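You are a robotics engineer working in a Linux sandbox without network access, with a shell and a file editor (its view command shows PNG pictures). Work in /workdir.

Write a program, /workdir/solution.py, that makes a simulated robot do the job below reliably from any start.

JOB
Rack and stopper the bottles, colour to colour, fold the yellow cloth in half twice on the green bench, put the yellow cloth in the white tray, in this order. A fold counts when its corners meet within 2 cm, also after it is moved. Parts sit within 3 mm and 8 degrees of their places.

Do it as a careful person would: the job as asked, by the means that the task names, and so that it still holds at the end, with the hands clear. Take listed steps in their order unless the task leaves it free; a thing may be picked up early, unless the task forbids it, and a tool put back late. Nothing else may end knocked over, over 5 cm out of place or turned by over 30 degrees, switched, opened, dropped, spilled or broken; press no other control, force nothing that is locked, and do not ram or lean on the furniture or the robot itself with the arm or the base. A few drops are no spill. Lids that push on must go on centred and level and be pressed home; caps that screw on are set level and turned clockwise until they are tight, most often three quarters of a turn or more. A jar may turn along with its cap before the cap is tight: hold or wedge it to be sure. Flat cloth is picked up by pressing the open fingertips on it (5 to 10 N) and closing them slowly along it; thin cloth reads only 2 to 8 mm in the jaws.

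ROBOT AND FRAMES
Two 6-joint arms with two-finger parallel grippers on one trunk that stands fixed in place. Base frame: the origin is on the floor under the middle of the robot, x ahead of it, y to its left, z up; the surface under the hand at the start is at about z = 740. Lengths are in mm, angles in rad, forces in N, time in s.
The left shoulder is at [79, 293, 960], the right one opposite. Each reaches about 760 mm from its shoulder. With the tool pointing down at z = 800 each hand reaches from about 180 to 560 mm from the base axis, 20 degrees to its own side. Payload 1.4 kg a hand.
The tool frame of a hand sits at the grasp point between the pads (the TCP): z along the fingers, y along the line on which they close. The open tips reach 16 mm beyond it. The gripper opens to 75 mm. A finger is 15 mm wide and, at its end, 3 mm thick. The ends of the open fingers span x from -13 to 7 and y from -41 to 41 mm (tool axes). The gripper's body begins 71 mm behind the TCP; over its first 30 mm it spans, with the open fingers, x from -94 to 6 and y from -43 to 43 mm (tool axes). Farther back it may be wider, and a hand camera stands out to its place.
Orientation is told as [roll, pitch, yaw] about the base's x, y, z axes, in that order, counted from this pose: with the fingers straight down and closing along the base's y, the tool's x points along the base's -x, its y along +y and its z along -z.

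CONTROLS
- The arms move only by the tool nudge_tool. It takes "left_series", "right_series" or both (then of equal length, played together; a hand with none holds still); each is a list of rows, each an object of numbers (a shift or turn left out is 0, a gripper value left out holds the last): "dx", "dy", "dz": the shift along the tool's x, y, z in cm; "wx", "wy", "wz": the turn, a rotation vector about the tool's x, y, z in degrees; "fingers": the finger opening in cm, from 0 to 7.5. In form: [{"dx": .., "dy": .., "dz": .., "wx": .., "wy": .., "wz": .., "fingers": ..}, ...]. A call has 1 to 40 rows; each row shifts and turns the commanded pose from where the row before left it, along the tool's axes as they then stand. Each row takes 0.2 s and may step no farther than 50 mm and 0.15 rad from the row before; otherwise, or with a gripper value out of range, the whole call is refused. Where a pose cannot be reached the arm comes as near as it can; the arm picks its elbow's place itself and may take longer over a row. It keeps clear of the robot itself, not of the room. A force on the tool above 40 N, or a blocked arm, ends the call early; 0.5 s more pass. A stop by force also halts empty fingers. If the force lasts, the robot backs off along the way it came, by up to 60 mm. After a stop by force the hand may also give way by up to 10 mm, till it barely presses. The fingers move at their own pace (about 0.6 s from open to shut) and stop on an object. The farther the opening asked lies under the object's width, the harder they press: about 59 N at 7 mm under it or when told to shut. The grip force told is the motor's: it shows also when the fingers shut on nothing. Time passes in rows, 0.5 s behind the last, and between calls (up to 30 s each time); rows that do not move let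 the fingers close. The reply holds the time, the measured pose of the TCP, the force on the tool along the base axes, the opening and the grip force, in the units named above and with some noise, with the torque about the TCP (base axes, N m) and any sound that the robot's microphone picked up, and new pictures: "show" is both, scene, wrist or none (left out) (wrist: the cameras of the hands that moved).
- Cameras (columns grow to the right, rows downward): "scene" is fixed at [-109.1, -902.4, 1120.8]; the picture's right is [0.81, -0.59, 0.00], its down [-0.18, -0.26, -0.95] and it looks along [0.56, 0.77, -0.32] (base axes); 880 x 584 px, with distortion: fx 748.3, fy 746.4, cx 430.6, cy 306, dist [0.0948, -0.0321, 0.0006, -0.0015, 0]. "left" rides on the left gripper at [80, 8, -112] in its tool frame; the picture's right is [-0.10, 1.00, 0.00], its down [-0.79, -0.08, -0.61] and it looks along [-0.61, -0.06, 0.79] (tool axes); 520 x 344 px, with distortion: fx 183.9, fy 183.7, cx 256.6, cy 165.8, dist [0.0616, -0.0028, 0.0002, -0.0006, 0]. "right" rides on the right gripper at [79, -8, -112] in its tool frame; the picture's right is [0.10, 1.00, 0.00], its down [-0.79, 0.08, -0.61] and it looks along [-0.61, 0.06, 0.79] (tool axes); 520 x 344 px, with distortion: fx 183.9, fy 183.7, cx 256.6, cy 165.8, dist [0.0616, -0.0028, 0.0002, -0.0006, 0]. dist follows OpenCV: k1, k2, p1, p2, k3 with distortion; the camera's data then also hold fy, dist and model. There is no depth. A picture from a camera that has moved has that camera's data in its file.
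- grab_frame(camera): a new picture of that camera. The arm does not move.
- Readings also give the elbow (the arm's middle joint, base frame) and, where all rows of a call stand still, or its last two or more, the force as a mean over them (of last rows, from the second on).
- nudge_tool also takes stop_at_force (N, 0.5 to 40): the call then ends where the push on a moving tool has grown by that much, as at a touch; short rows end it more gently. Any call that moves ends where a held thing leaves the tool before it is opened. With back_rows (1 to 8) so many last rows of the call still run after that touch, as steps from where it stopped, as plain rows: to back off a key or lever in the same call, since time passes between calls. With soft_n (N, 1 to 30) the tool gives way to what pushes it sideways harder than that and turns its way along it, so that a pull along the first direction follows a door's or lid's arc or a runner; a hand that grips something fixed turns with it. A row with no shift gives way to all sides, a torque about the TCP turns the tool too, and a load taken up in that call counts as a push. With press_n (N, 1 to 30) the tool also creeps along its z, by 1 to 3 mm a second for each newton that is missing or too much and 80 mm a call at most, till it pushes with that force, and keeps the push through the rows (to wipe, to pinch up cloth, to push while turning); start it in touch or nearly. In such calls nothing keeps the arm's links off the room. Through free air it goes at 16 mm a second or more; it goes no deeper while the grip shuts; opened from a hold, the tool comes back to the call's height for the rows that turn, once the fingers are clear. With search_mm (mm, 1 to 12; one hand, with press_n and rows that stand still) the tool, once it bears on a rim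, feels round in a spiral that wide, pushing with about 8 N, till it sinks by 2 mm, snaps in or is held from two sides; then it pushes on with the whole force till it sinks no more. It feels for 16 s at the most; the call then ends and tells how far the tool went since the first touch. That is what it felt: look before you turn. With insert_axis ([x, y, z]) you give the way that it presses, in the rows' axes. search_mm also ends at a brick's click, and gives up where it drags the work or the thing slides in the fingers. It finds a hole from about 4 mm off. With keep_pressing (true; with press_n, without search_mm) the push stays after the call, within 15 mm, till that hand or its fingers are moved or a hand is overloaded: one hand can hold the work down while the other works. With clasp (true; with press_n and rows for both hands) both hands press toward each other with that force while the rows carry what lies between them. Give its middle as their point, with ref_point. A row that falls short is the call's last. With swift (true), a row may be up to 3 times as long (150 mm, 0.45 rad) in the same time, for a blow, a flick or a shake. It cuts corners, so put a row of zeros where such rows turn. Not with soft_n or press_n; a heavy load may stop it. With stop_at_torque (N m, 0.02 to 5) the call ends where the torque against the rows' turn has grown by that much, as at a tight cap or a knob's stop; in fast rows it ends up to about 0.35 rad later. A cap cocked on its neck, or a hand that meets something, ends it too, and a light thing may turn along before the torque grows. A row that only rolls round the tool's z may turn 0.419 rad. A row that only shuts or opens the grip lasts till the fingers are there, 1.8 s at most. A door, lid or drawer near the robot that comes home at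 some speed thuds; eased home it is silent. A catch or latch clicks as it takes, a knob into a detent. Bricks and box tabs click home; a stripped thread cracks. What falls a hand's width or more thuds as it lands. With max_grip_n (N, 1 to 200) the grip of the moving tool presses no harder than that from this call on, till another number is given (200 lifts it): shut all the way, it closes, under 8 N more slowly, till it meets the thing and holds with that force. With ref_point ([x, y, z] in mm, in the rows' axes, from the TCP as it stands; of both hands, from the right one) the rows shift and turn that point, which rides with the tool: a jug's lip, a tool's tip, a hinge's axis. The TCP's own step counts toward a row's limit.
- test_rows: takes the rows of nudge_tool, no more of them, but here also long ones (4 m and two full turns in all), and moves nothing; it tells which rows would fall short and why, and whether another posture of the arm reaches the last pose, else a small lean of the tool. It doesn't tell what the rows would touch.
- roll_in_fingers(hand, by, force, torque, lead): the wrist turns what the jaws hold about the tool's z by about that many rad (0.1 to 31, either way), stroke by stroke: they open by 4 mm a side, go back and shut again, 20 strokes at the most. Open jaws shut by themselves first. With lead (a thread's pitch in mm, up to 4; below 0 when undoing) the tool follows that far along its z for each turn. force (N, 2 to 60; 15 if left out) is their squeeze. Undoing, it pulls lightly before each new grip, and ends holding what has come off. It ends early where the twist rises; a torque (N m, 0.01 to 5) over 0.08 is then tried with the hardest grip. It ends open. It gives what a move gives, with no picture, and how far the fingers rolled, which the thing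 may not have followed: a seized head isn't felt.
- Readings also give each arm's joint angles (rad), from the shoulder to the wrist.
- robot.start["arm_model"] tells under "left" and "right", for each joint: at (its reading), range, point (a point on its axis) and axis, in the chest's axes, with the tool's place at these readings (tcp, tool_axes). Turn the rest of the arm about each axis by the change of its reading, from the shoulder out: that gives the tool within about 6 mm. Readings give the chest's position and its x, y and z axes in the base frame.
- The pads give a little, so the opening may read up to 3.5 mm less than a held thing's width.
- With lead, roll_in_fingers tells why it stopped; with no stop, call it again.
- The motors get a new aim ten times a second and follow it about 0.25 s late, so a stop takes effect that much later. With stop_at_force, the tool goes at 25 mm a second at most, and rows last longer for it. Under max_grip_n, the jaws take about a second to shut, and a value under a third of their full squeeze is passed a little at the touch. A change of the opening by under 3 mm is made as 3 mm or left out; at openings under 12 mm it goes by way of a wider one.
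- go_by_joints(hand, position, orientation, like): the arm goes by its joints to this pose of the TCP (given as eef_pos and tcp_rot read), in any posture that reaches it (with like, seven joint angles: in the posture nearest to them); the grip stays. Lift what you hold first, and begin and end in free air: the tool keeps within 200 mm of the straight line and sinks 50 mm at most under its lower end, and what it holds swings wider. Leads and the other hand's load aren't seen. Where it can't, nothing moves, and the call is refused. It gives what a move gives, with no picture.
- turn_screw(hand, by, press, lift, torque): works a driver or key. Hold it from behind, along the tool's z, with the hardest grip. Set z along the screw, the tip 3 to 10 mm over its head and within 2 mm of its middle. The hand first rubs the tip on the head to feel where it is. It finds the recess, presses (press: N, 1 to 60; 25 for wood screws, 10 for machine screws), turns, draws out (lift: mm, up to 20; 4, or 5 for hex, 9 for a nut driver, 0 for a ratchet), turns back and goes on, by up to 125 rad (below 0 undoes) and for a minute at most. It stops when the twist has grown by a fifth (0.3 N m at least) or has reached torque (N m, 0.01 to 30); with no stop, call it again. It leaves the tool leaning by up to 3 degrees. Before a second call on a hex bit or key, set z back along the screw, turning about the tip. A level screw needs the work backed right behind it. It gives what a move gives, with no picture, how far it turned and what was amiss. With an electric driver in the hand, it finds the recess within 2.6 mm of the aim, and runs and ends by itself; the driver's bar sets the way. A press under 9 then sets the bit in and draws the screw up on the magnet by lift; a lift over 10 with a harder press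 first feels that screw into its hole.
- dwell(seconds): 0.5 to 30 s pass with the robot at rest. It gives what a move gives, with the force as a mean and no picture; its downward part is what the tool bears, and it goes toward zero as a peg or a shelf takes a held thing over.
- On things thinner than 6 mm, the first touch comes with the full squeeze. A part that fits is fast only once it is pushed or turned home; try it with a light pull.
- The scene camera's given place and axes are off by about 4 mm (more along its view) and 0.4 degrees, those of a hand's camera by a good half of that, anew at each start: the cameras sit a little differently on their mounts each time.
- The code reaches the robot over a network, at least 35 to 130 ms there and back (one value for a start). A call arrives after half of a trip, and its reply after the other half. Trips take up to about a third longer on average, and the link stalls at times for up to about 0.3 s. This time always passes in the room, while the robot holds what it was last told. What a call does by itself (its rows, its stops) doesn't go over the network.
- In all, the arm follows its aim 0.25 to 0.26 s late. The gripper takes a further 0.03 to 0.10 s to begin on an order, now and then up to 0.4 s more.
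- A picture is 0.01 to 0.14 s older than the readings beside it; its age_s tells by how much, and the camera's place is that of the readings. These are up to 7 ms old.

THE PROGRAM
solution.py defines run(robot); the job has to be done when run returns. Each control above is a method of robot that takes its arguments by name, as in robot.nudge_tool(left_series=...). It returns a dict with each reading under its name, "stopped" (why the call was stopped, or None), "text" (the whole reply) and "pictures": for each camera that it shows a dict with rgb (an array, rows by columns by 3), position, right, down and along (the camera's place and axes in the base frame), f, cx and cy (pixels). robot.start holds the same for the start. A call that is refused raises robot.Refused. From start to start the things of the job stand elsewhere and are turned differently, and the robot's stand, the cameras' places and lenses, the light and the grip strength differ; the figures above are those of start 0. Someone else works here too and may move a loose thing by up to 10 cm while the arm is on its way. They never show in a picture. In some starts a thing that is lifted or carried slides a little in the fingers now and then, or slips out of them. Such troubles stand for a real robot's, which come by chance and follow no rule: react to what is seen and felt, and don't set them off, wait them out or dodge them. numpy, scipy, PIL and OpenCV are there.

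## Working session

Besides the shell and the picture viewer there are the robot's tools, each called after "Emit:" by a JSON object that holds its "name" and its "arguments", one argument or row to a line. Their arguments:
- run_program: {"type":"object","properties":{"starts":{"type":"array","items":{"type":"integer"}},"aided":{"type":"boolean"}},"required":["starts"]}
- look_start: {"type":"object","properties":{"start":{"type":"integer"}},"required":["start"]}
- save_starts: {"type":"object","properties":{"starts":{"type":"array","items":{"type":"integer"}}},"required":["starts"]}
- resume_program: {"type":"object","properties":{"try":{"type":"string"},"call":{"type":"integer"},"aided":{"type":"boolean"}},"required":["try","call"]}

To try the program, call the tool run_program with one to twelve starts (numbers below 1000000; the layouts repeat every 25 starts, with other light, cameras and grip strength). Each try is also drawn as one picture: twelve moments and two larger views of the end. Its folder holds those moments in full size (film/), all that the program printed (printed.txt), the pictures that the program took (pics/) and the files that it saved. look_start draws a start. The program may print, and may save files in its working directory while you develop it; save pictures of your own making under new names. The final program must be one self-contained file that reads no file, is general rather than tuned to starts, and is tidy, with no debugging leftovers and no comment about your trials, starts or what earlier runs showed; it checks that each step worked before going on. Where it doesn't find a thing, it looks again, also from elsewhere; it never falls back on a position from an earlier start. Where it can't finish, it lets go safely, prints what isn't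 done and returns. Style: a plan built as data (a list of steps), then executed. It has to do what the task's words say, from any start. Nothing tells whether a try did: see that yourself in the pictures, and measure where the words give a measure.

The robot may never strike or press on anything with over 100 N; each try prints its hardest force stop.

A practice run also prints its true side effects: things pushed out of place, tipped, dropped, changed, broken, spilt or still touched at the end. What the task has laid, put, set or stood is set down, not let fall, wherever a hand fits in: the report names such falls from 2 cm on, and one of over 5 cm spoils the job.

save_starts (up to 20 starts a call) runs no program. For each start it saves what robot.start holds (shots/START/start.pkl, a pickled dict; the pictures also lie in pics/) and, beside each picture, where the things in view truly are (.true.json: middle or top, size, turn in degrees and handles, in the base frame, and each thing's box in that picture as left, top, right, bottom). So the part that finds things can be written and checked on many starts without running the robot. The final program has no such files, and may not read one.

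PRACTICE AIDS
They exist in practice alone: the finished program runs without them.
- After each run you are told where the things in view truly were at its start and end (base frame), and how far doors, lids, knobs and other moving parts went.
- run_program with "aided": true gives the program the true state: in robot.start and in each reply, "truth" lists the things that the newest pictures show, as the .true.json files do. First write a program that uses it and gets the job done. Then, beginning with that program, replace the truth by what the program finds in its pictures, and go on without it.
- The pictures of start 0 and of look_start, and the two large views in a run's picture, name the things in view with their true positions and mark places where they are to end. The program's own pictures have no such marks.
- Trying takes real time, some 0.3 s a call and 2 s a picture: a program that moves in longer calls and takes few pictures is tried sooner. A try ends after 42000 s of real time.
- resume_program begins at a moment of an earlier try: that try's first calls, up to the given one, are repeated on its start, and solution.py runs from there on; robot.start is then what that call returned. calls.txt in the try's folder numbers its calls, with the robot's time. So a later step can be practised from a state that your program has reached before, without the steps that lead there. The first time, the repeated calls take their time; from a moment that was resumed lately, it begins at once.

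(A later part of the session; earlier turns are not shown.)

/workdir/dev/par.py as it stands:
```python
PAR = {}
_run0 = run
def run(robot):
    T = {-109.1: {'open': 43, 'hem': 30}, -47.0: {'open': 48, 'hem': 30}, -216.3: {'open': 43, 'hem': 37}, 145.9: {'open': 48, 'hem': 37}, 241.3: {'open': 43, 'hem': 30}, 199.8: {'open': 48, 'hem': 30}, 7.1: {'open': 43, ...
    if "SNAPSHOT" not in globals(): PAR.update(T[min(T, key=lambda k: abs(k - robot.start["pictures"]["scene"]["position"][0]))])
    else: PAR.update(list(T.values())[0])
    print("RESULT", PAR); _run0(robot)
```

Emit:
{"name": "run_program", "arguments": {
  "starts": [0,3,5,6],
  "aided": true
}}

```text
start 0: the program ran to its end; ended at 206 s after 104 calls; force stops 0; side effects: none; picture: runs/072_start0/film.png
truly, at the start (base frame, mm): bottle rack middle [440.0, 160.0, 753.0], turned -90.0 degrees; red density bottle middle [638.0, 95.0, 783.0], turned -90.0 degrees; red stopper middle [569.0, 167.0, 765.0], turned -90.0 degrees; blue density bottle middle [639.0, 239.0, 783.0], turned -90.0 degrees; blue stopper middle [568.0, 95.0, 765.0], turned -90.0 degrees; black density bottle middle [639.0, 167.0, 783.0], turned -90.0 degrees; black stopper middle [569.0, 239.0, 765.0], turned -90.0 degrees; yellow cloth middle [514.0, -160.0, 741.0], its own corners [[367.0, -326.0, 741.0], [664.0, -329.0, 742.0], [662.0, 10.0, 741.0], [364.0, 6.0, 746.0]], 100% lying open; green bench top [520.0, -160.0, 740.0], turned -90.0 degrees; cloth tray top [510.0, -490.0, 744.0], turned -90.0 degrees; bottle tray middle [609.0, 167.0, 748.0], turned -90.0 degrees; white tray middle [510.0, -490.0, 752.0], turned -90.0 degrees; density bottle leaflet middle [785.0, -198.0, 873.0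], turned -95.0 degrees
truly, at the end (base frame, mm): bottle rack middle [440.0, 160.0, 753.0], turned -90.0 degrees; red density bottle middle [638.0, 95.0, 783.0], turned -90.0 degrees; red stopper middle [569.0, 167.0, 765.0], turned -90.0 degrees; blue density bottle middle [639.0, 239.0, 783.0], turned -90.0 degrees; blue stopper middle [568.0, 95.0, 765.0], turned -90.0 degrees; black density bottle middle [639.0, 167.0, 783.0], turned -90.0 degrees; black stopper middle [569.0, 239.0, 765.0], turned -90.0 degrees; yellow cloth middle [505.0, -505.0, 754.0], its own corners [[457.0, -425.0, 745.0], [454.0, -422.0, 747.0], [447.0, -420.0, 748.0], [449.0, -422.0, 753.0]], 23% lying open; green bench top [520.0, -160.0, 740.0], turned -90.0 degrees; cloth tray top [510.0, -490.0, 744.0], turned -90.0 degrees; white tray middle [510.0, -490.0, 752.0], turned -90.0 degrees

start 3: the program ran to its end; ended at 224 s after 112 calls; force stops 0; side effects: none; picture: runs/072_start3/film.png
truly, at the start (base frame, mm): bottle rack middle [440.0, 210.0, 753.0], turned -90.0 degrees; red density bottle middle [641.0, 131.0, 783.0], turned -86.0 degrees; red stopper middle [566.0, 198.0, 765.0], turned -86.0 degrees; blue density bottle middle [631.0, 275.0, 783.0], turned -86.0 degrees; blue stopper middle [571.0, 126.0, 765.0], turned -86.0 degrees; black density bottle middle [636.0, 203.0, 783.0], turned -86.0 degrees; black stopper middle [561.0, 270.0, 765.0], turned -86.0 degrees; yellow cloth middle [514.0, -110.0, 741.0], its own corners [[367.0, -276.0, 741.0], [664.0, -279.0, 742.0], [662.0, 60.0, 741.0], [364.0, 56.0, 746.0]], 100% lying open; green bench top [520.0, -110.0, 740.0], turned -90.0 degrees; cloth tray top [510.0,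 -440.0, 744.0], turned -90.0 degrees
truly, at the end (base frame, mm): bottle rack middle [440.0, 210.0, 753.0], turned -90.0 degrees; red density bottle middle [641.0, 131.0, 783.0], turned -86.0 degrees; red stopper middle [566.0, 198.0, 765.0], turned -86.0 degrees; blue density bottle middle [631.0, 275.0, 783.0], turned -86.0 degrees; blue stopper middle [571.0, 126.0, 765.0], turned -86.0 degrees; black density bottle middle [636.0, 203.0, 783.0], turned -86.0 degrees; black stopper middle [561.0, 270.0, 765.0], turned -86.0 degrees; yellow cloth middle [498.0, -445.0, 749.0], its own corners [[395.0, -399.0, 745.0], [427.0, -373.0, 745.0], [420.0, -374.0, 746.0], [423.0, -374.0, 753.0]], 28% lying open; green bench top [520.0, -110.0, 740.0], turned -90.0 degrees; cloth tray top [510.0, -440.0, 744.0], turned -90.0 degrees; white tray middle [510.0, -440.0, 752.0], turned -90.0 degrees

start 5: the program ran to its end; ended at 319 s after 198 calls; force stops 0; side effects: none; picture: runs/072_start5/film.png
truly, at the start (base frame, mm): bottle rack middle [440.0, 360.0, 753.0], turned -90.0 degrees; red density bottle middle [620.0, 288.0, 783.0], turned -90.0 degrees; red stopper middle [550.0, 360.0, 765.0], turned -90.0 degrees; blue density bottle middle [620.0, 432.0, 783.0], turned -90.0 degrees; blue stopper middle [550.0, 288.0, 765.0], turned -90.0 degrees; black density bottle middle [620.0, 360.0, 783.0], turned -90.0 degrees; black stopper middle [550.0, 432.0, 765.0], turned -90.0 degrees; yellow cloth middle [514.0, 40.0, 741.0], its own corners [[367.0, -126.0, 741.0], [664.0, -129.0, 742.0], [662.0, 210.0, 741.0], [364.0, 206.0, 746.0]], 100% lying open; green bench top [520.0, 40.0, 740.0], turned -90.0 degrees; cloth tray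 top [510.0, -290.0, 744.0], turned -90.0 degrees; white tray middle [510.0, -290.0, 752.0], turned -90.0 degrees
truly, at the end (base frame, mm): bottle rack middle [440.0, 360.0, 753.0], turned -90.0 degrees; red density bottle middle [620.0, 288.0, 783.0], turned -90.0 degrees; red stopper middle [550.0, 360.0, 765.0], turned -90.0 degrees; blue density bottle middle [620.0, 432.0, 783.0], turned -90.0 degrees; blue stopper middle [550.0, 288.0, 765.0], turned -90.0 degrees; black density bottle middle [620.0, 360.0, 783.0], turned -90.0 degrees; black stopper middle [550.0, 432.0, 765.0], turned -90.0 degrees; yellow cloth middle [422.0, 12.0, 753.0], its own corners [[374.0, 55.0, 741.0], [395.0, -47.0, 741.0], [372.0, 172.0, 741.0], [359.0, 48.0, 742.0]], 27% lying open; green bench top [520.0, 40.0, 740.0], turned -90.0 degrees; cloth tray top [510.0, -290.0, 744.0], turned -90.0 degrees; white tray middle [510.0, -290.0, 752.0], turned -90.0 degrees; bottle tray middle [590.0, 360.0, 748.0], turned -90.0 degrees; density bottle leaflet middle [784.0, -31.0, 873.0], turned -89.0 degrees

start 6: the program ran to its end; ended at 181 s after 102 calls; force stops 0; side effects: none; picture: runs/072_start6/film.png
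truly, at the start (base frame, mm): bottle rack middle [440.0, 310.0, 753.0], turned -90.0 degrees; red density bottle middle [626.0, 231.0, 783.0], turned -89.0 degrees; red stopper middle [555.0, 303.0, 765.0], turned -89.0 degrees; blue density bottle middle [624.0, 375.0, 783.0], turned -89.0 degrees; blue stopper middle [556.0, 231.0, 765.0], turned -89.0 degrees; black density bottle middle [625.0, 303.0, 783.0], turned -89.0 degrees; black stopper middle [554.0, 375.0, 765.0], turned -89.0 degrees; yellow cloth middle [514.0, -10.0, 741.0], its own corners [[367.0, -176.0, 741.0], [664.0, -179.0, 742.0], [662.0, 160.0, 741.0], [364.0, 156.0, 746.0]], 100% lying open; green bench top [520.0, -10.0, 740.0], turned -90.0 degrees; cloth tray top [510.0, -340.0, 744.0], turned -90.0 degrees; white tray middle [510.0, -340.0, 752.0], turned -90.0 degrees
truly, at the end (base frame, mm): bottle rack middle [440.0, 310.0, 753.0], turned -90.0 degrees; red density bottle middle [626.0, 231.0, 783.0], turned -89.0 degrees; red stopper middle [555.0, 303.0, 765.0], turned -89.0 degrees; blue density bottle middle [624.0, 375.0, 783.0], turned -89.0 degrees; blue stopper middle [556.0, 231.0, 765.0], turned -89.0 degrees; black density bottle middle [625.0, 303.0, 783.0], turned -89.0 degrees; black stopper middle [554.0, 375.0, 765.0], turned -89.0 degrees; yellow cloth middle [435.0, -37.0, 751.0], its own corners [[398.0, 9.0, 757.0], [371.0, -61.0, 743.0], [404.0, 123.0, 741.0], [393.0, 6.0, 758.0]], 30% lying open; green bench top [520.0, -10.0, 740.0], turned -90.0 degrees; cloth tray top [510.0, -340.0, 744.0], turned -90.0 degrees; white tray middle [510.0, -340.0, 752.0], turned -90.0 degrees; density bottle leaflet middle [794.0, 33.0, 873.0], turned -89.0 degrees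; bottle tray middle [595.0, 303.0, 748.0], turned -89.0 degrees
```

```bash
cd /workdir/dev; ./c.sh 072; for s in 0 3; do grep "RESULT 1way\|RESULT way" ../runs/072_start$s/printed.txt | cut -c8-140 | sed 's/, /,/g'; done
```

```text
072/0 | {open:43,hem:30} | f1 R5,-2 L3,-2 | in-28,2 | p -9,22/-10,22 w2.9>2.9 | Q 20 [16,4],[11,4],[-3,0] h11 | E 12 [8,-3],[5,0],[-2,2] |  fold the cloth in half: the left arm cannot reach [516.  -9. 838.].
072/3 | {open:48,hem:37} | f1 R11,-2 L4,-3 | in-38,1 | p -24,35/-18,24 w4.1>3.7 | Q 56 [-35,-43],[3,-5],[-5,-7] h15 | E 41 [-28,-25],[4,1],[-3,0] |  fold the cloth in half: the left arm cannot reach [517.  38. 850.].
072/5 | {open:48,hem:30} | f1 R3,-2 L2,0 | in-26,4 | p -20,26/-7,8 w2.2>2.2 |  fold the cloth in half again: cannot find the corners of the cloth. |  fold the cloth in half again: cannot find the corners of the cloth.
072/6 | {open:43,hem:37} | f1 R4,-1 L2,-1 | in-33,0 | p -17,26/-4,7 w2.2>2.2 | Q 187 [5,3],[-22,-67],[11,117] h4 |  fold the cloth in half again: the cloth does not lie folded in four. |  fold the cloth in half again: the cloth lies rumpled.
1way [ 512. -310.  768.] [515. -12. 766.] [[-126,-167,1],[130,-170,3],[130,169,1],[-126,170,6]]
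1way [ 496. -311.  839.] [497. -13. 835.] [[-68,-172,1],[75,-172,1],[79,166,1],[-83,164,3]]
1way [ 432. -308.  899.] [430. -11. 899.] [[-6,-167,24],[5,-167,25],[-2,170,23],[-27,169,26]]
1way [ 303. -309.  902.] [302. -12. 900.] [[-5,-169,28],[12,-168,27],[3,168,24],[-22,168,29]]
1way [ 315. -310.  870.] [317. -12. 871.] [[-9,-169,1],[-2,-170,1],[-3,169,1],[-25,169,2]]
1way [ 365. -310.  861.] [366. -11. 863.] [[-46,-168,1],[-40,-169,1],[-42,168,1],[-48,170,2]]
1way [ 422. -310.  831.] [427. -12. 830.] [[-79,-169,3],[-73,-171,1],[-79,167,1],[-83,168,5]]
1way [ 517. -311.  751.] [516. -13. 755.] [[-131,-169,3],[-126,-171,1],[-127,168,1],[-130,169,7]]
way [ 415. -159.  770.] [[-39,-142,3],[-35,-143,1],[-34,145,1],[-36,145,7]] 2.9
way [ 414. -143.  858.] [[-46,-52,3],[-42,-53,1],[-28,76,1],[-31,76,5]] 2.9
way [417. -92. 926.] [[-22,5,28],[-27,10,32],[-32,10,32],[-30,18,37]] 2.9
way [413. -26. 918.] [[-20,6,20],[-28,14,25],[-34,15,27],[-31,23,33]] 2.9
way [414. -33. 900.] [[-22,11,1],[-30,16,6],[-42,16,12],[-36,24,16]] 2.9
way [ 413. -202.  865.] [[-23,79,1],[-29,78,3],[-42,71,2],[-38,72,7]] 2.9
way [ 417. -294.  752.] [[-29,148,1],[-34,149,3],[-48,144,4],[-45,143,10]] 2.9
1way [ 514. -259.  769.] [513.  38. 765.] [[-125,-169,1],[128,-168,3],[128,170,1],[-131,168,5]]
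1way [ 499. -257.  839.] [498.  39. 835.] [[-68,-170,1],[75,-168,1],[76,169,1],[-86,166,3]]
1way [ 429. -258.  898.] [430.  38. 897.] [[-10,-167,23],[13,-166,24],[3,168,20],[-20,168,22]]
1way [ 303. -257.  902.] [303.  38. 901.] [[-12,-166,26],[1,-165,25],[-8,169,22],[-27,170,27]]
1way [ 316. -258.  872.] [316.  38. 871.] [[-15,-167,1],[-2,-165,1],[-6,170,1],[-22,170,1]]
1way [ 365. -258.  862.] [367.  39. 862.] [[-49,-166,1],[-33,-167,1],[-36,169,1],[-48,171,2]]
1way [ 425. -258.  830.] [425.  38. 830.] [[-81,-169,1],[-70,-170,1],[-82,167,1],[-92,168,5]]
1way [ 516. -260.  752.] [517.  38. 753.] [[-132,-169,3],[-121,-171,1],[-129,166,1],[-133,169,7]]
way [ 422. -112.  768.] [[-74,-115,1],[-52,-138,1],[-48,142,1],[-53,145,7]] 3.9
way [422. -92. 858.] [[-79,-21,2],[-64,-50,1],[-56,62,1],[-59,65,4]] 3.9
way [423. -42. 922.] [[-82,-5,59],[-56,2,35],[-62,2,39],[-47,14,34]] 3.7
way [422.  23. 920.] [[-85,7,59],[-52,3,33],[-58,2,36],[-42,15,33]] 3.7
way [423.  19. 900.] [[-82,4,36],[-49,-2,11],[-56,-1,14],[-40,13,12]] 3.7
way [ 422. -150.  864.] [[-89,19,7],[-54,59,1],[-62,55,2],[-54,62,5]] 3.7
way [ 423. -243.  753.] [[-94,103,1],[-56,141,1],[-64,138,2],[-58,145,9]] 3.7
```

```bash
cd /workdir/runs; for r in 055 056 057; do d=$(ls -d ${r}_*); echo $d; grep "RESULT" $d/printed.txt | cut -c8-130 | sed 's/, /,/g'; done
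```

```text
055_start4
{}
pressed [387.1 -59.8 742.3] [[37,-166],[40,-169],[40,170],[37,171]]
shut [387.1 -59.9 742.3] [[45,-146],[49,-146],[51,148],[47,150]] 5.0 8.9
way [387. -60. 769.] [[46,-144,1],[50,-144,5],[57,139,2],[54,141,1]] 3.1 52.3
way [388. -41. 859.] [[66,-68,1],[69,-68,3],[77,61,3],[74,62,1]] 3.1 51.9
way [387.   9. 923.] [[72,8,39],[58,4,34],[77,49,54],[69,10,37]] 3.1 51.8
way [386.  74. 916.] [[73,8,32],[62,6,27],[79,42,48],[71,11,31]] 3.1 51.9
way [387.  70. 898.] [[63,-6,10],[60,-14,8],[74,26,26],[60,-5,10]] 3.1 51.7
way [387. -99. 866.] [[74,49,1],[74,34,1],[75,46,4],[73,51,2]] 3.1 51.7
way [ 389. -192.  755.] [[77,134,1],[79,120,1],[79,135,4],[76,136,3]] 3.1 52.1
laid at [465 -56 743] rel [[1,-2,-2],[3,-16,-2],[3,-1,1]] FAR 16
056_start4
{'push': 14}
pressed [387.1 -59.8 742.3] [[37,-166],[40,-169],[40,170],[37,171]]
shut [386.5 -60.9 741.1] [[44,-146],[48,-146],[49,147],[46,150]] 2.8 19.1
way [388. -61. 769.] [[43,-144,1],[46,-144,5],[48,144,2],[44,147,1]] 2.8 17.9
way [387. -42. 859.] [[59,-68,1],[63,-65,2],[60,71,3],[56,70,1]] 2.8 18.7
way [388.   8. 922.] [[61,15,33],[62,8,35],[57,18,40],[5,3,30]] 2.5 19.1
way [384.  74. 917.] [[66,15,30],[65,7,30],[57,22,37],[1,11,27]] 2.5 18.2
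way [389.  70. 900.] [[55,8,8],[62,1,11],[58,19,20],[-2,2,10]] 2.5 18.4
way [387. -99. 865.] [[57,74,1],[73,48,1],[61,63,4],[-2,78,4]] 2.5 18.4
way [ 388. -193.  755.] [[64,142,1],[82,119,1],[73,137,1],[7,148,6]] 2.5 19.0
laid at [395 -45 746] rel [[57,-6,-5],[75,-29,-5],[66,-11,-5]] FAR 81
057_start4
{'inset': 40,'open': 75,'lower': 16}
pressed [385.8 -59.7 742.3] [[38,-166],[41,-169],[41,170],[38,171]]
shut [385.9 -60.2 742.3] [[55,-124],[59,-123],[56,129],[52,131]] 3.1 51.9
way [388. -59. 770.] [[53,-123,1],[57,-123,4],[55,124,3],[52,125,1]] 3.1 52.1
way [385. -42. 858.] [[56,-46,1],[60,-47,2],[61,45,1],[53,35,1]] 3.1 51.9
way [387.   9. 909.] [[54,-5,35],[60,-10,38],[58,18,48],[32,15,39]] 3.1 52.0
way [385.  74. 903.] [[54,-6,28],[55,-17,29],[61,20,46],[34,19,37]] 3.1 52.2
way [388.  72. 885.] [[48,-8,9],[51,-18,10],[64,14,30],[29,9,19]] 3.1 52.1
way [ 387. -100.  851.] [[51,60,2],[57,56,1],[65,38,3],[33,56,5]] 3.1 52.2
way [ 387. -192.  753.] [[52,126,2],[57,123,1],[78,110,15],[36,107,4]] 3.1 51.8
laid at [423 -85 744] rel [[16,19,-2],[21,16,-3],[42,3,11]] FAR 44
```

```bash
cd /workdir/dev; ls; cat build.sh m.sh c.sh; wc -l m*.py old/m6_058.py; cat old/m6_058.py
```

```text
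build.sh
c.sh
c1.py
c2.py
cal1.py
cal2.py
cal3.py
cal4.py
cal5.py
cal6.py
dbg.py
e1.py
e10.py
e11.py
e12.py
e13.py
e14.py
e2.py
e3.py
e4.py
e5.py
e5b.py
e6.py
e6b.py
e7.py
e8.py
e9.py
ed.py
f1.py
f2.py
g.sh
g1.py
g2.py
h.sh
hooks.py
kin0.py
log0.py
m.sh
m1_base.py
m2_vision.py
m3_world.py
m4_motion.py
m5_bottles.py
m6_cloth.py
m7_plan.py
old
p.sh
par.py
plot.py
poses5.pkl
pre.py
qc5.pkl
r.sh
raw.py
s.sh
sh.py
t_a.py
t_b.py
t_c.py
t_f.py
t_f2.py
t_ik.py
t_j.py
t_k.py
t_m.py
t_p.py
t_q.py
t_r.py
t_reach.py
t_s.py
t_w.py
t_x.py
two.py
v.py
v.sh
vis0.py
x_cloth.py
#!/bin/bash
# build.sh final | build.sh "tail files" [run call]
cd /workdir/dev
if [ "$1" = final ]; then cat m[0-9]_*.py > ../solution.py
else (cat m[0-9]_*.py | sed 's/^def run(robot):/def main(robot):/'; cat hooks.py $1) > ../solution.py; fi
if [ -n "$2" ]; then python3 - $2 $3 >> ../solution.py <<'P'
import sys,pickle,glob,zlib,base64
d=glob.glob('/workdir/runs/%s*'%sys.argv[1])[0]; s=dict(pickle.load(open(d+'/log.pkl','rb'))[0][2]); s.pop('pictures',None)
print('SNAPSHOT = %r'%base64.b64encode(zlib.compress(pickle.dumps((pickle.load(open(d+'/frozen.pkl','rb'))[int(sys.argv[2])],s)))).decode())
P
fi
python3 -m py_compile ../solution.py && wc -l ../solution.py; date
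#!/bin/bash
# m.sh "tails" "{start: dict(...), ...}"  : per-start parameters (dev only), keyed by the scene camera's place
cd /workdir/dev; python3 - "$2" > par.py <<'P'
import sys,pickle
d=eval(sys.argv[1]); T={round(float(pickle.load(open('/workdir/shots/%d/start.pkl'%n,'rb'))['pictures']['scene']['position'][0]),1):v for n,v in d.items()}
print('PAR = {}\n_run0 = run\ndef run(robot):\n    T = %r\n    if "SNAPSHOT" not in globals(): PAR.update(T[min(T, key=lambda k: abs(k - robot.start["pictures"]["scene"]["position"][0]))])\n    else: PAR.update(list(T.values())[0])\n    print("RESULT", PAR); _run0(robot)'%T)
P
./build.sh "par.py $1" $3 $4
#!/bin/bash
# one line per start for cloth runs
python3 - "$@" <<'Q'
import sys,glob,re,numpy as np
for r in sys.argv[1:]:
  for d in sorted(glob.glob('/workdir/runs/%s*'%r), key=lambda d:int(d.split('start')[1])):
    t=open(d+'/printed.txt').read().replace('np.float64',''); o=[d.split('/')[-1].replace('_start','/')]
    m=re.search(r'RESULT (\{.*\})',t); o.append(m.group(1).replace("'",'').replace(' ','') if m else '')
    for m in list(re.finditer(r'RESULT half.*rel \[\[(-?\d+),(-?\d+),.*?\],\[(-?\d+),(-?\d+),.*?\],\[(-?\d+),(-?\d+)',t))[:1]:
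        v=list(map(int,m.groups())); o.append('f1 R%d,%d L%d,%d'%(v[2]-v[0],v[3]-v[1],v[4],v[5]))
    for m in re.finditer(r'RESULT inset (.*)',t):
        v=np.array(eval(m[1])); o.append('in%.0f,%.0f'%(v[[0,3],0].mean(),v[[0,3],1].mean()))
    for m in re.finditer(r'RESULT pinch 2 .*\]\] (\S+) (\d+) true (.*)',t):
        v=np.array(eval(m[3])); o.append('p %.0f,%.0f/%.0f,%.0f w%s'%(v[[0,3],0].mean(),(v[0,1]-v[3,1])/2,v[1:3,0].mean(),(v[1,1]-v[2,1])/2,m[1]))
    w=re.findall(r'RESULT way .* (\S+)\n',t)
    if w: o[-1]+='>'+w[-1]
    for k in ('quarter','end'):
        for m in list(re.finditer(r'RESULT %s(.*)rel (\S+) FAR (\d+)'%k,t))[:1]:
            o.append('%s %s'%(k[0].upper(),m[3])+' '+re.sub(r',-?\d+\]',']',m[2])[1:-1]+(' h%.0f'%float(re.search(r'\] (\S+) at',m[1])[1]) if k=='quarter' else ''))
    o+= [l[9:100] for l in t.split('\n') if re.search('^Trying|Error|^Not done|FAILED|MOVED',l)][:2]
    print(' | '.join(o))
Q
  239 m1_base.py
  309 m2_vision.py
  349 m3_world.py
  117 m4_motion.py
  297 m5_bottles.py
  319 m6_cloth.py
   77 m7_plan.py
  319 old/m6_058.py
 2026 total


# ---------------------------------------------------------------- the cloth

TIP = np.array([5.0, 0.0, 16.0])
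PINCH_OPENING, SCOOP_OPENING = 42.0, 36.0
SIDE_INSET, HEM_INSET, CREASE_INSET = 20.0, 39.0, 44.0
EVERYTHING = ("ring", "bottle", "stopper", "tray", "corner")


def tip_at(point, height, tilt, heading, roll=0.0, tip=TIP):
    """The tool's pose with its fingertips over a point, this high over the bench."""
    axes = aim(tilt, heading, roll)
    return pose(np.r_[point[:2], BENCH + height] - axes @ tip, axes)


def tip_of(arm):
    return apply(arm.pose, TIP)


def least_tilt(arm, poses_for):
    """The steepest lean of the fingers at which the arm reaches all the poses."""
    for tilt in range(10, 45, 5):
        if all(arm.room(goal) > 14 for goal in poses_for(tilt)):
            return tilt
    raise Trouble(f"the cloth is out of the {arm.side} arm's reach")


def cloth_size(world):
    """The cloth's depth away from the robot and its width."""
    near_right, far_right, far_left, near_left = world.cloth
    return np.linalg.norm([far_right + far_left - near_right - near_left,
                           near_left + far_left - near_right - far_right], axis=1) / 2


def cloth_heading(world):
    near_right, far_right, far_left, near_left = world.cloth
    return bearing(near_left + far_left - near_right - far_right) - 90


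def find_tray(cell):
    """Find the white tray and look at it from several sides, which also tells how the right arm is off."""
    arm, tray = cell.right, cell.world["white tray"]
    cell.rise(arm, BENCH + 170)
    for y in (-380, -260, -480, -140):
        cell.move(arm, pose([400, y, BENCH + 210], aim(12, 0)), fingers=75)
        cell.look(arm, EVERYTHING)
        if tray.seen:
            break
    else:
        raise Trouble("cannot find the white tray")
    for back, left, height, tilt, heading in ((110, -50, 150, 5, 40), (50, 70, 170, 20, -40), (120, 100, 190, 15, 15)):
        goal = pose(tray.foot + [-back, left, height], aim(tilt, heading))
        if arm.room(goal) > 8:
            cell.move(arm, goal)
            cell.look(arm, EVERYTHING)


def find_cloth(cell, arm, looks=1, corners=4):
    """Look at the cloth from one place after another until so many corners, the right ones first, were seen."""
    world, wanted = cell.world, cell.world.corners[:corners]
    for corner in world.corners:
        corner.sightings = 0
    cell.rise(arm, BENCH + 170)
    for ahead, aside in ((20, 0.3), (-10, 0), (50, 0.15), (-40, 0.45), (80, 0), (20, -0.15), (-70, 0.2), (20, 0.6)):
        x, y = world.cloth_edge
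        spot = np.array([max(x + ahead, 255), y + aside * (arm.base[1] - y), BENCH + 190])
        goal = pose(spot, aim(20, 0, -np.clip((arm.base[1] - spot[1]) / 25, -15, 15)))
        if arm.room(goal) > 8:
            cell.move(arm, goal, fingers=12)
            rim = cell.look(arm, EVERYTHING).cloth_rim()[0]
            if len(rim):
                world.cloth_rim = rim[:, :2]
                world.cloth_edge = rim[:, 0].min(), (rim[:, 1].min() + rim[:, 1].max()) / 2
            if all(corner.sightings >= looks for corner in wanted):
                return
    if not all(corner.sightings for corner in wanted):
        raise Trouble("cannot find the corners of the cloth")


def find_cloth_and_tray(cell):
    world = cell.world
    world.forget_cloth()
    world.cloth_edge = world.cloth_edge or tuple(world["blue ring"].foot[:2] - [70, 320])
    cell.park(cell.right)
    find_cloth(cell, cell.left)
    cell.park(cell.left)
    find_tray(cell)
    cell.park(cell.right)


def cloth_is(world, shares, tolerance):
    """Whether the cloth's depth and width are these shares of what they were when it lay open."""
    return np.all(np.abs(cloth_size(world) - world.flat_size * shares) < tolerance)


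def check_flat(cell):
    """The cloth must lie open, as a rectangle."""
    world = cell.world
    if not (world.cloth_known and world["white tray"].known):
        raise Trouble("the cloth or the tray was not found")
    near_right, far_right, far_left, near_left = world.cloth
    world.flat_size = cloth_size(world)
    print("RESULT flat", cloth_size(world), cloth_heading(world), world["white tray"].place)
    if np.linalg.norm(near_right + far_left - far_right - near_left) > 25 or world.flat_size.min() < 150:
        raise Trouble("the cloth does not lie open")


def check_halved(cell):
    find_cloth(cell, cell.right)
    print("RESULT half", cloth_size(cell.world), cloth_heading(cell.world), spread())
    if not cloth_is(cell.world, (0.5, 1), (14, 25)):
        raise Trouble("the cloth does not lie folded in half")


def check_quartered(cell):
    """The cloth must reach as far along the second crease, and away from it, as a quarter does."""
    world = cell.world
    find_cloth(cell, cell.right, looks=2, corners=2)
    heading = bearing(world.cloth[1] - world.cloth[0])
    size = np.array([np.linalg.norm(world.cloth[1] - world.cloth[0]),
                     np.max((world.cloth_rim - world.cloth[0]) @ toward(heading + 90))])
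    print("RESULT quarter", size, heading, spread())
    if np.any(np.abs(size - world.flat_size / 2) > 35):
        raise Trouble("the cloth does not lie folded in four")


def check_in_tray(cell):
    """All that is seen of the cloth must lie within the tray's rim."""
    arm, tray = cell.right, cell.world["white tray"]
    cell.rise(arm, BENCH + 170)
    spot = tray.foot + [-90, 20, 190]
    cell.move(arm, pose(spot, aim(15, 0)), fingers=12)
    rim = cell.look(arm, ["tray"]).cloth_rim(BENCH + TRAY_FLOOR + 5)[0]
    inside = np.all(np.abs(apply(inverse(tray.frame), rim)[:, :2]) < TRAY_HALF, axis=1)
    print("RESULT end", len(rim), inside.mean(), spread())
    if len(rim) < 100 or inside.mean() < 0.98:
        raise Trouble("the cloth does not lie within the tray")


def press_on(cell, spots, tilts, force):
    """Set the open fingertips on the cloth and press; spots() tells each hand's point and heading."""
    world, arms = cell.world, list(tilts)
    drift = {arm: np.zeros(2) for arm in arms}

    def goals(height, roll=0):
        return {arm: tip_at(point - drift[arm], height, tilts[arm], heading, -roll * np.sin(np.radians(heading)))
                for arm, (point, heading) in spots().items() if arm in arms}

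    for height, roll in ((130, 15), (70, 5), (30, 0)):
        cell.move_both(goals(height, roll), fingers=PINCH_OPENING)
        cell.look_both(arms, EVERYTHING)
        if not world.cloth_known:
            raise Trouble("the cloth has moved")
    for attempt in range(8):
        cell.move_both(goals(10), step=10)
        cell.move_both(goals(1), step=4, free=False)
        cell.push(arms, force)
        for arm in arms:
            world.touch(arm, TIP, BENCH + 1.5, 1.5)
        cell.look_both(arms, ["corner"])
        misses = {arm: tip_of(arm)[:2] - point for arm, (point, _) in spots().items()}
        arms = [arm for arm in arms if abs(misses[arm] @ arm.pose[:2, 1]) > 1.8 + 0.2 * attempt
                or np.linalg.norm(misses[arm]) > 7]
        if not arms:
            return cell.push(list(tilts), force)
        for arm in arms:
            drift[arm] += 0.6 * misses[arm]
        cell.push(arms, 0)
        cell.move_both({arm: shifted(arm.pose, UP * 25) for arm in arms}, step=10)
    raise Trouble("cannot set the fingers on the middle of the cloth")


def shut_on_cloth(cell, arms):
    """Shut the fingers; they must end with cloth between them."""
    for _ in range(3):
        with suppress(Trouble):
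            cell.grip(arms, 0, rows=3, max_grip_n=200)
            break
    if not all(1.2 < arm.width < 9 for arm in arms):
        raise Trouble("the fingers did not get hold of the cloth")


def expect_cloth(cell, shares, tolerance):
    """Look for the cloth if it was handled since; it must lie as the step needs it."""
    if not cell.world.cloth_known:
        find_cloth(cell, cell.right)
    if not cloth_is(cell.world, shares, tolerance):
        raise Trouble("the cloth lies rumpled")


def fold_lengthwise(cell):
    """With both hands, lift the cloth by its middle line and lay it down with the crease toward the robot."""
    world, left, right = cell.world, cell.left, cell.right

    def spots():
        near_right, far_right, far_left, near_left = world.cloth
        heading = cloth_heading(world)
        inward = SIDE_INSET * toward(heading + 90)
        return {left: ((near_left + far_left) / 2 - inward, heading - 90),
                right: ((near_right + far_right) / 2 + inward, heading + 90)}

    def course(arm, point, heading, tilt):
        side = 1 if arm is left else -1
        y = world.cloth[:, 1].mean() + side * span / 2
        return [tip_at(point, 30, tilt, heading), tip_at(point, 100, tilt, heading, 12 * side)] + [
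            tip_at((x, y), height, tilt, -90 * side, roll * side) for x, height, roll in
            PAR.get('lay1', ((505, 160, 20), (505, 160, 20), (490, 132, 20), (440, 122, 20), (380, 90, 15), (290, 10, 0)))]

    expect_cloth(cell, (1, 1), (45, 25))
    cell.park(left, right)
    span = cloth_size(world)[1] - 2 * SIDE_INSET
    tilts = {arm: least_tilt(arm, lambda tilt: course(arm, *spot, tilt)) for arm, spot in spots().items()}
    press_on(cell, spots, tilts, 6)
    before, headings = world.cloth, {arm: heading for arm, (_, heading) in spots().items()}
    span = np.linalg.norm(tip_of(left) - tip_of(right))
    courses = {arm: course(arm, tip_of(arm), headings[arm], tilts[arm]) for arm in tilts}
    world.forget_cloth()
    shut_on_cloth(cell, tilts)
    print("RESULT pinch 1", left.width, right.width)
    cell.push(tilts, 0)
    for station in zip(*courses.values()):
        cell.trace([dict(zip(courses, station))])
        print("RESULT 1way", tip_of(right).round(), tip_of(left).round(), (true_corners() - [tip_of(right)[0], before[:, 1].mean(), BENCH]).round().astype(int).tolist())
    cell.grip(tilts, 24)
    world.forget_cloth((5, 3, 3, 5))
    world.cloth_edge = tuple((tip_of(left) + tip_of(right))[:2] / 2)
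    cell.move_both({arm: shifted(arm.pose, UP * 100) for arm in tilts}, step=12)
    cell.look_both(tilts, ["corner"])
    cell.park(left, right)


def fold_across(cell):
    """With the right hand, lift the doubled cloth by its middle and lay it down with the crease to the right."""
    world, arm = cell.world, cell.right

    def spots():
        heading = cloth_heading(world)
        return {arm: (world.cloth[1:3].mean(0) - PAR.get('hem', HEM_INSET) * toward(heading), heading)}

    def course(point, heading, tilt):
        return [tip_at(point, 30, tilt, heading), tip_at(point + [0, 20], 120, tilt, heading, 10)] + [
            tip_at(point + [0, y], height, tilt, 0, roll) for y, height, roll in
            PAR.get('lay', ((70, 185, 30), (135, 180, 40), (130, 160, 45), (-40, 126, 45), (-135, 12, 32)))]

    cell.move(cell.left, pose([230, 480, BENCH + 200], aim(10, 30)))
    expect_cloth(cell, (0.5, 1), (20, 60))
    tilt = least_tilt(arm, lambda tilt: course(*spots()[arm], tilt))
    press_on(cell, spots, {arm: tilt}, PAR.get('force', 7))
    before, heading = world.cloth, cloth_heading(world)
    print('RESULT inset', (true_corners()[:, :2] - tip_of(arm)[:2]).round().tolist())
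    true0 = true_corners()
    world.forget_cloth((5, 3, 3, 5))
    shut_on_cloth(cell, [arm])
    cell.look(arm, ["corner"])
    print("RESULT pinch 2", (world.cloth - before)[1:3].round(1).tolist(), arm.width, tilt, 'true', (true_corners() - true0)[:, :2].round().astype(int).tolist())
    cell.push([arm], 0)
    for station in course(tip_of(arm)[:2], heading, tilt):
        cell.trace([{arm: station}], step=9)
        print("RESULT way", tip_of(arm).round(), (true_corners() - tip_of(arm) * [1, 1, 0] - UP * BENCH).round().astype(int).tolist(), arm.width)
    print("RESULT laid", spread())
    cell.grip([arm], 24)
    world.forget_cloth((12, 9, 5, 7))
    world.cloth_edge = tuple(tip_of(arm)[:2] + [-75, 80])
    cell.rise(arm, BENCH + 125, step=12)


def scoop(cell, arm, foot, heading, tilt):
    """Slide the lower finger under the raised crease and shut the upper one on it."""
    def lower_tip(width):
        return TIP - [0, width / 2 + 3, 0]

    def at(back, height, width=SCOOP_OPENING):
        return tip_at(foot - back * toward(heading + 90), height, tilt, heading, 35, lower_tip(width))

    cell.move(arm, at(24, 50), fingers=SCOOP_OPENING)
    cell.move(arm, at(24, 8), step=10)
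    cell.move(arm, at(24, 0), step=4, free=False)
    cell.push([arm], 3)
    cell.world.touch(arm, lower_tip(SCOOP_OPENING), BENCH, 0.5)
    cell.push([arm], 0)
    cell.move(arm, at(24, 8), step=4)
    cell.move(arm, at(17, 4), at(0, 2.7), step=4, free=False)
    widths = [*np.linspace(SCOOP_OPENING, 12, 8)[1:], 6, 0]
    postures, leads = arm.plan([at(0, 4 - 2 * width / SCOOP_OPENING, width) for width in widths for _ in range(2)])
    rows, arm.lead = arm.rows_to(postures, leads), leads[-1]
    for row, width in zip(rows[::2], widths):
        row["fingers"] = width / 10
    cell.world.forget_cloth((12, 9, 5, 7))
    with suppress(Trouble):
        cell.send({arm: rows}, max_grip_n=200)
    shut_on_cloth(cell, [arm])


def lay_in_tray(cell):
    """Take the folded cloth by its crease and draw it over the rim into the tray."""
    world, arm, tray = cell.world, cell.right, cell.world["white tray"]
    if not all(corner.known for corner in world.corners[:2]):
        check_quartered(cell)
    near_right, far_right = world.cloth[:2]
    heading = bearing(far_right - near_right)
    foot = far_right - CREASE_INSET * toward(heading) + 8 * toward(heading + 90)
    along = (np.degrees(tray.place[3]) + 45) % 90 - 45
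    middle = tray.foot[:2] + (60 - CREASE_INSET) * toward(along)

    def course(tilt):
        return [tip_at(foot, 40, tilt, heading, 35), tip_at(foot + [0, 50], 120, tilt, heading, 30)] + [
            tip_at(middle + y * toward(along + 90) - x * toward(along), height, tilt, along, roll) for x, y, height, roll in
            ((80, 240, 178, 25), (0, 215, 178, 25), (0, 190, 165, 25), (0, 100, 145, 20), (0, 20, 95, 15), (0, -75, 20, 15))]

    tilt = least_tilt(arm, course)
    scoop(cell, arm, foot, heading, tilt)
    print("RESULT scoop", heading, arm.width, tilt, spread())
    for station in course(tilt):
        cell.trace([{arm: station}], step=10)
        print("RESULT tway", tip_of(arm).round(), (true_corners() - tip_of(arm) * [1, 1, 0] - UP * BENCH).round().astype(int).tolist(), arm.width)
    cell.grip([arm], 26)
    world.forget_cloth((13, 13, 8, 8))
    cell.rise(arm, BENCH + 100, step=12)
```

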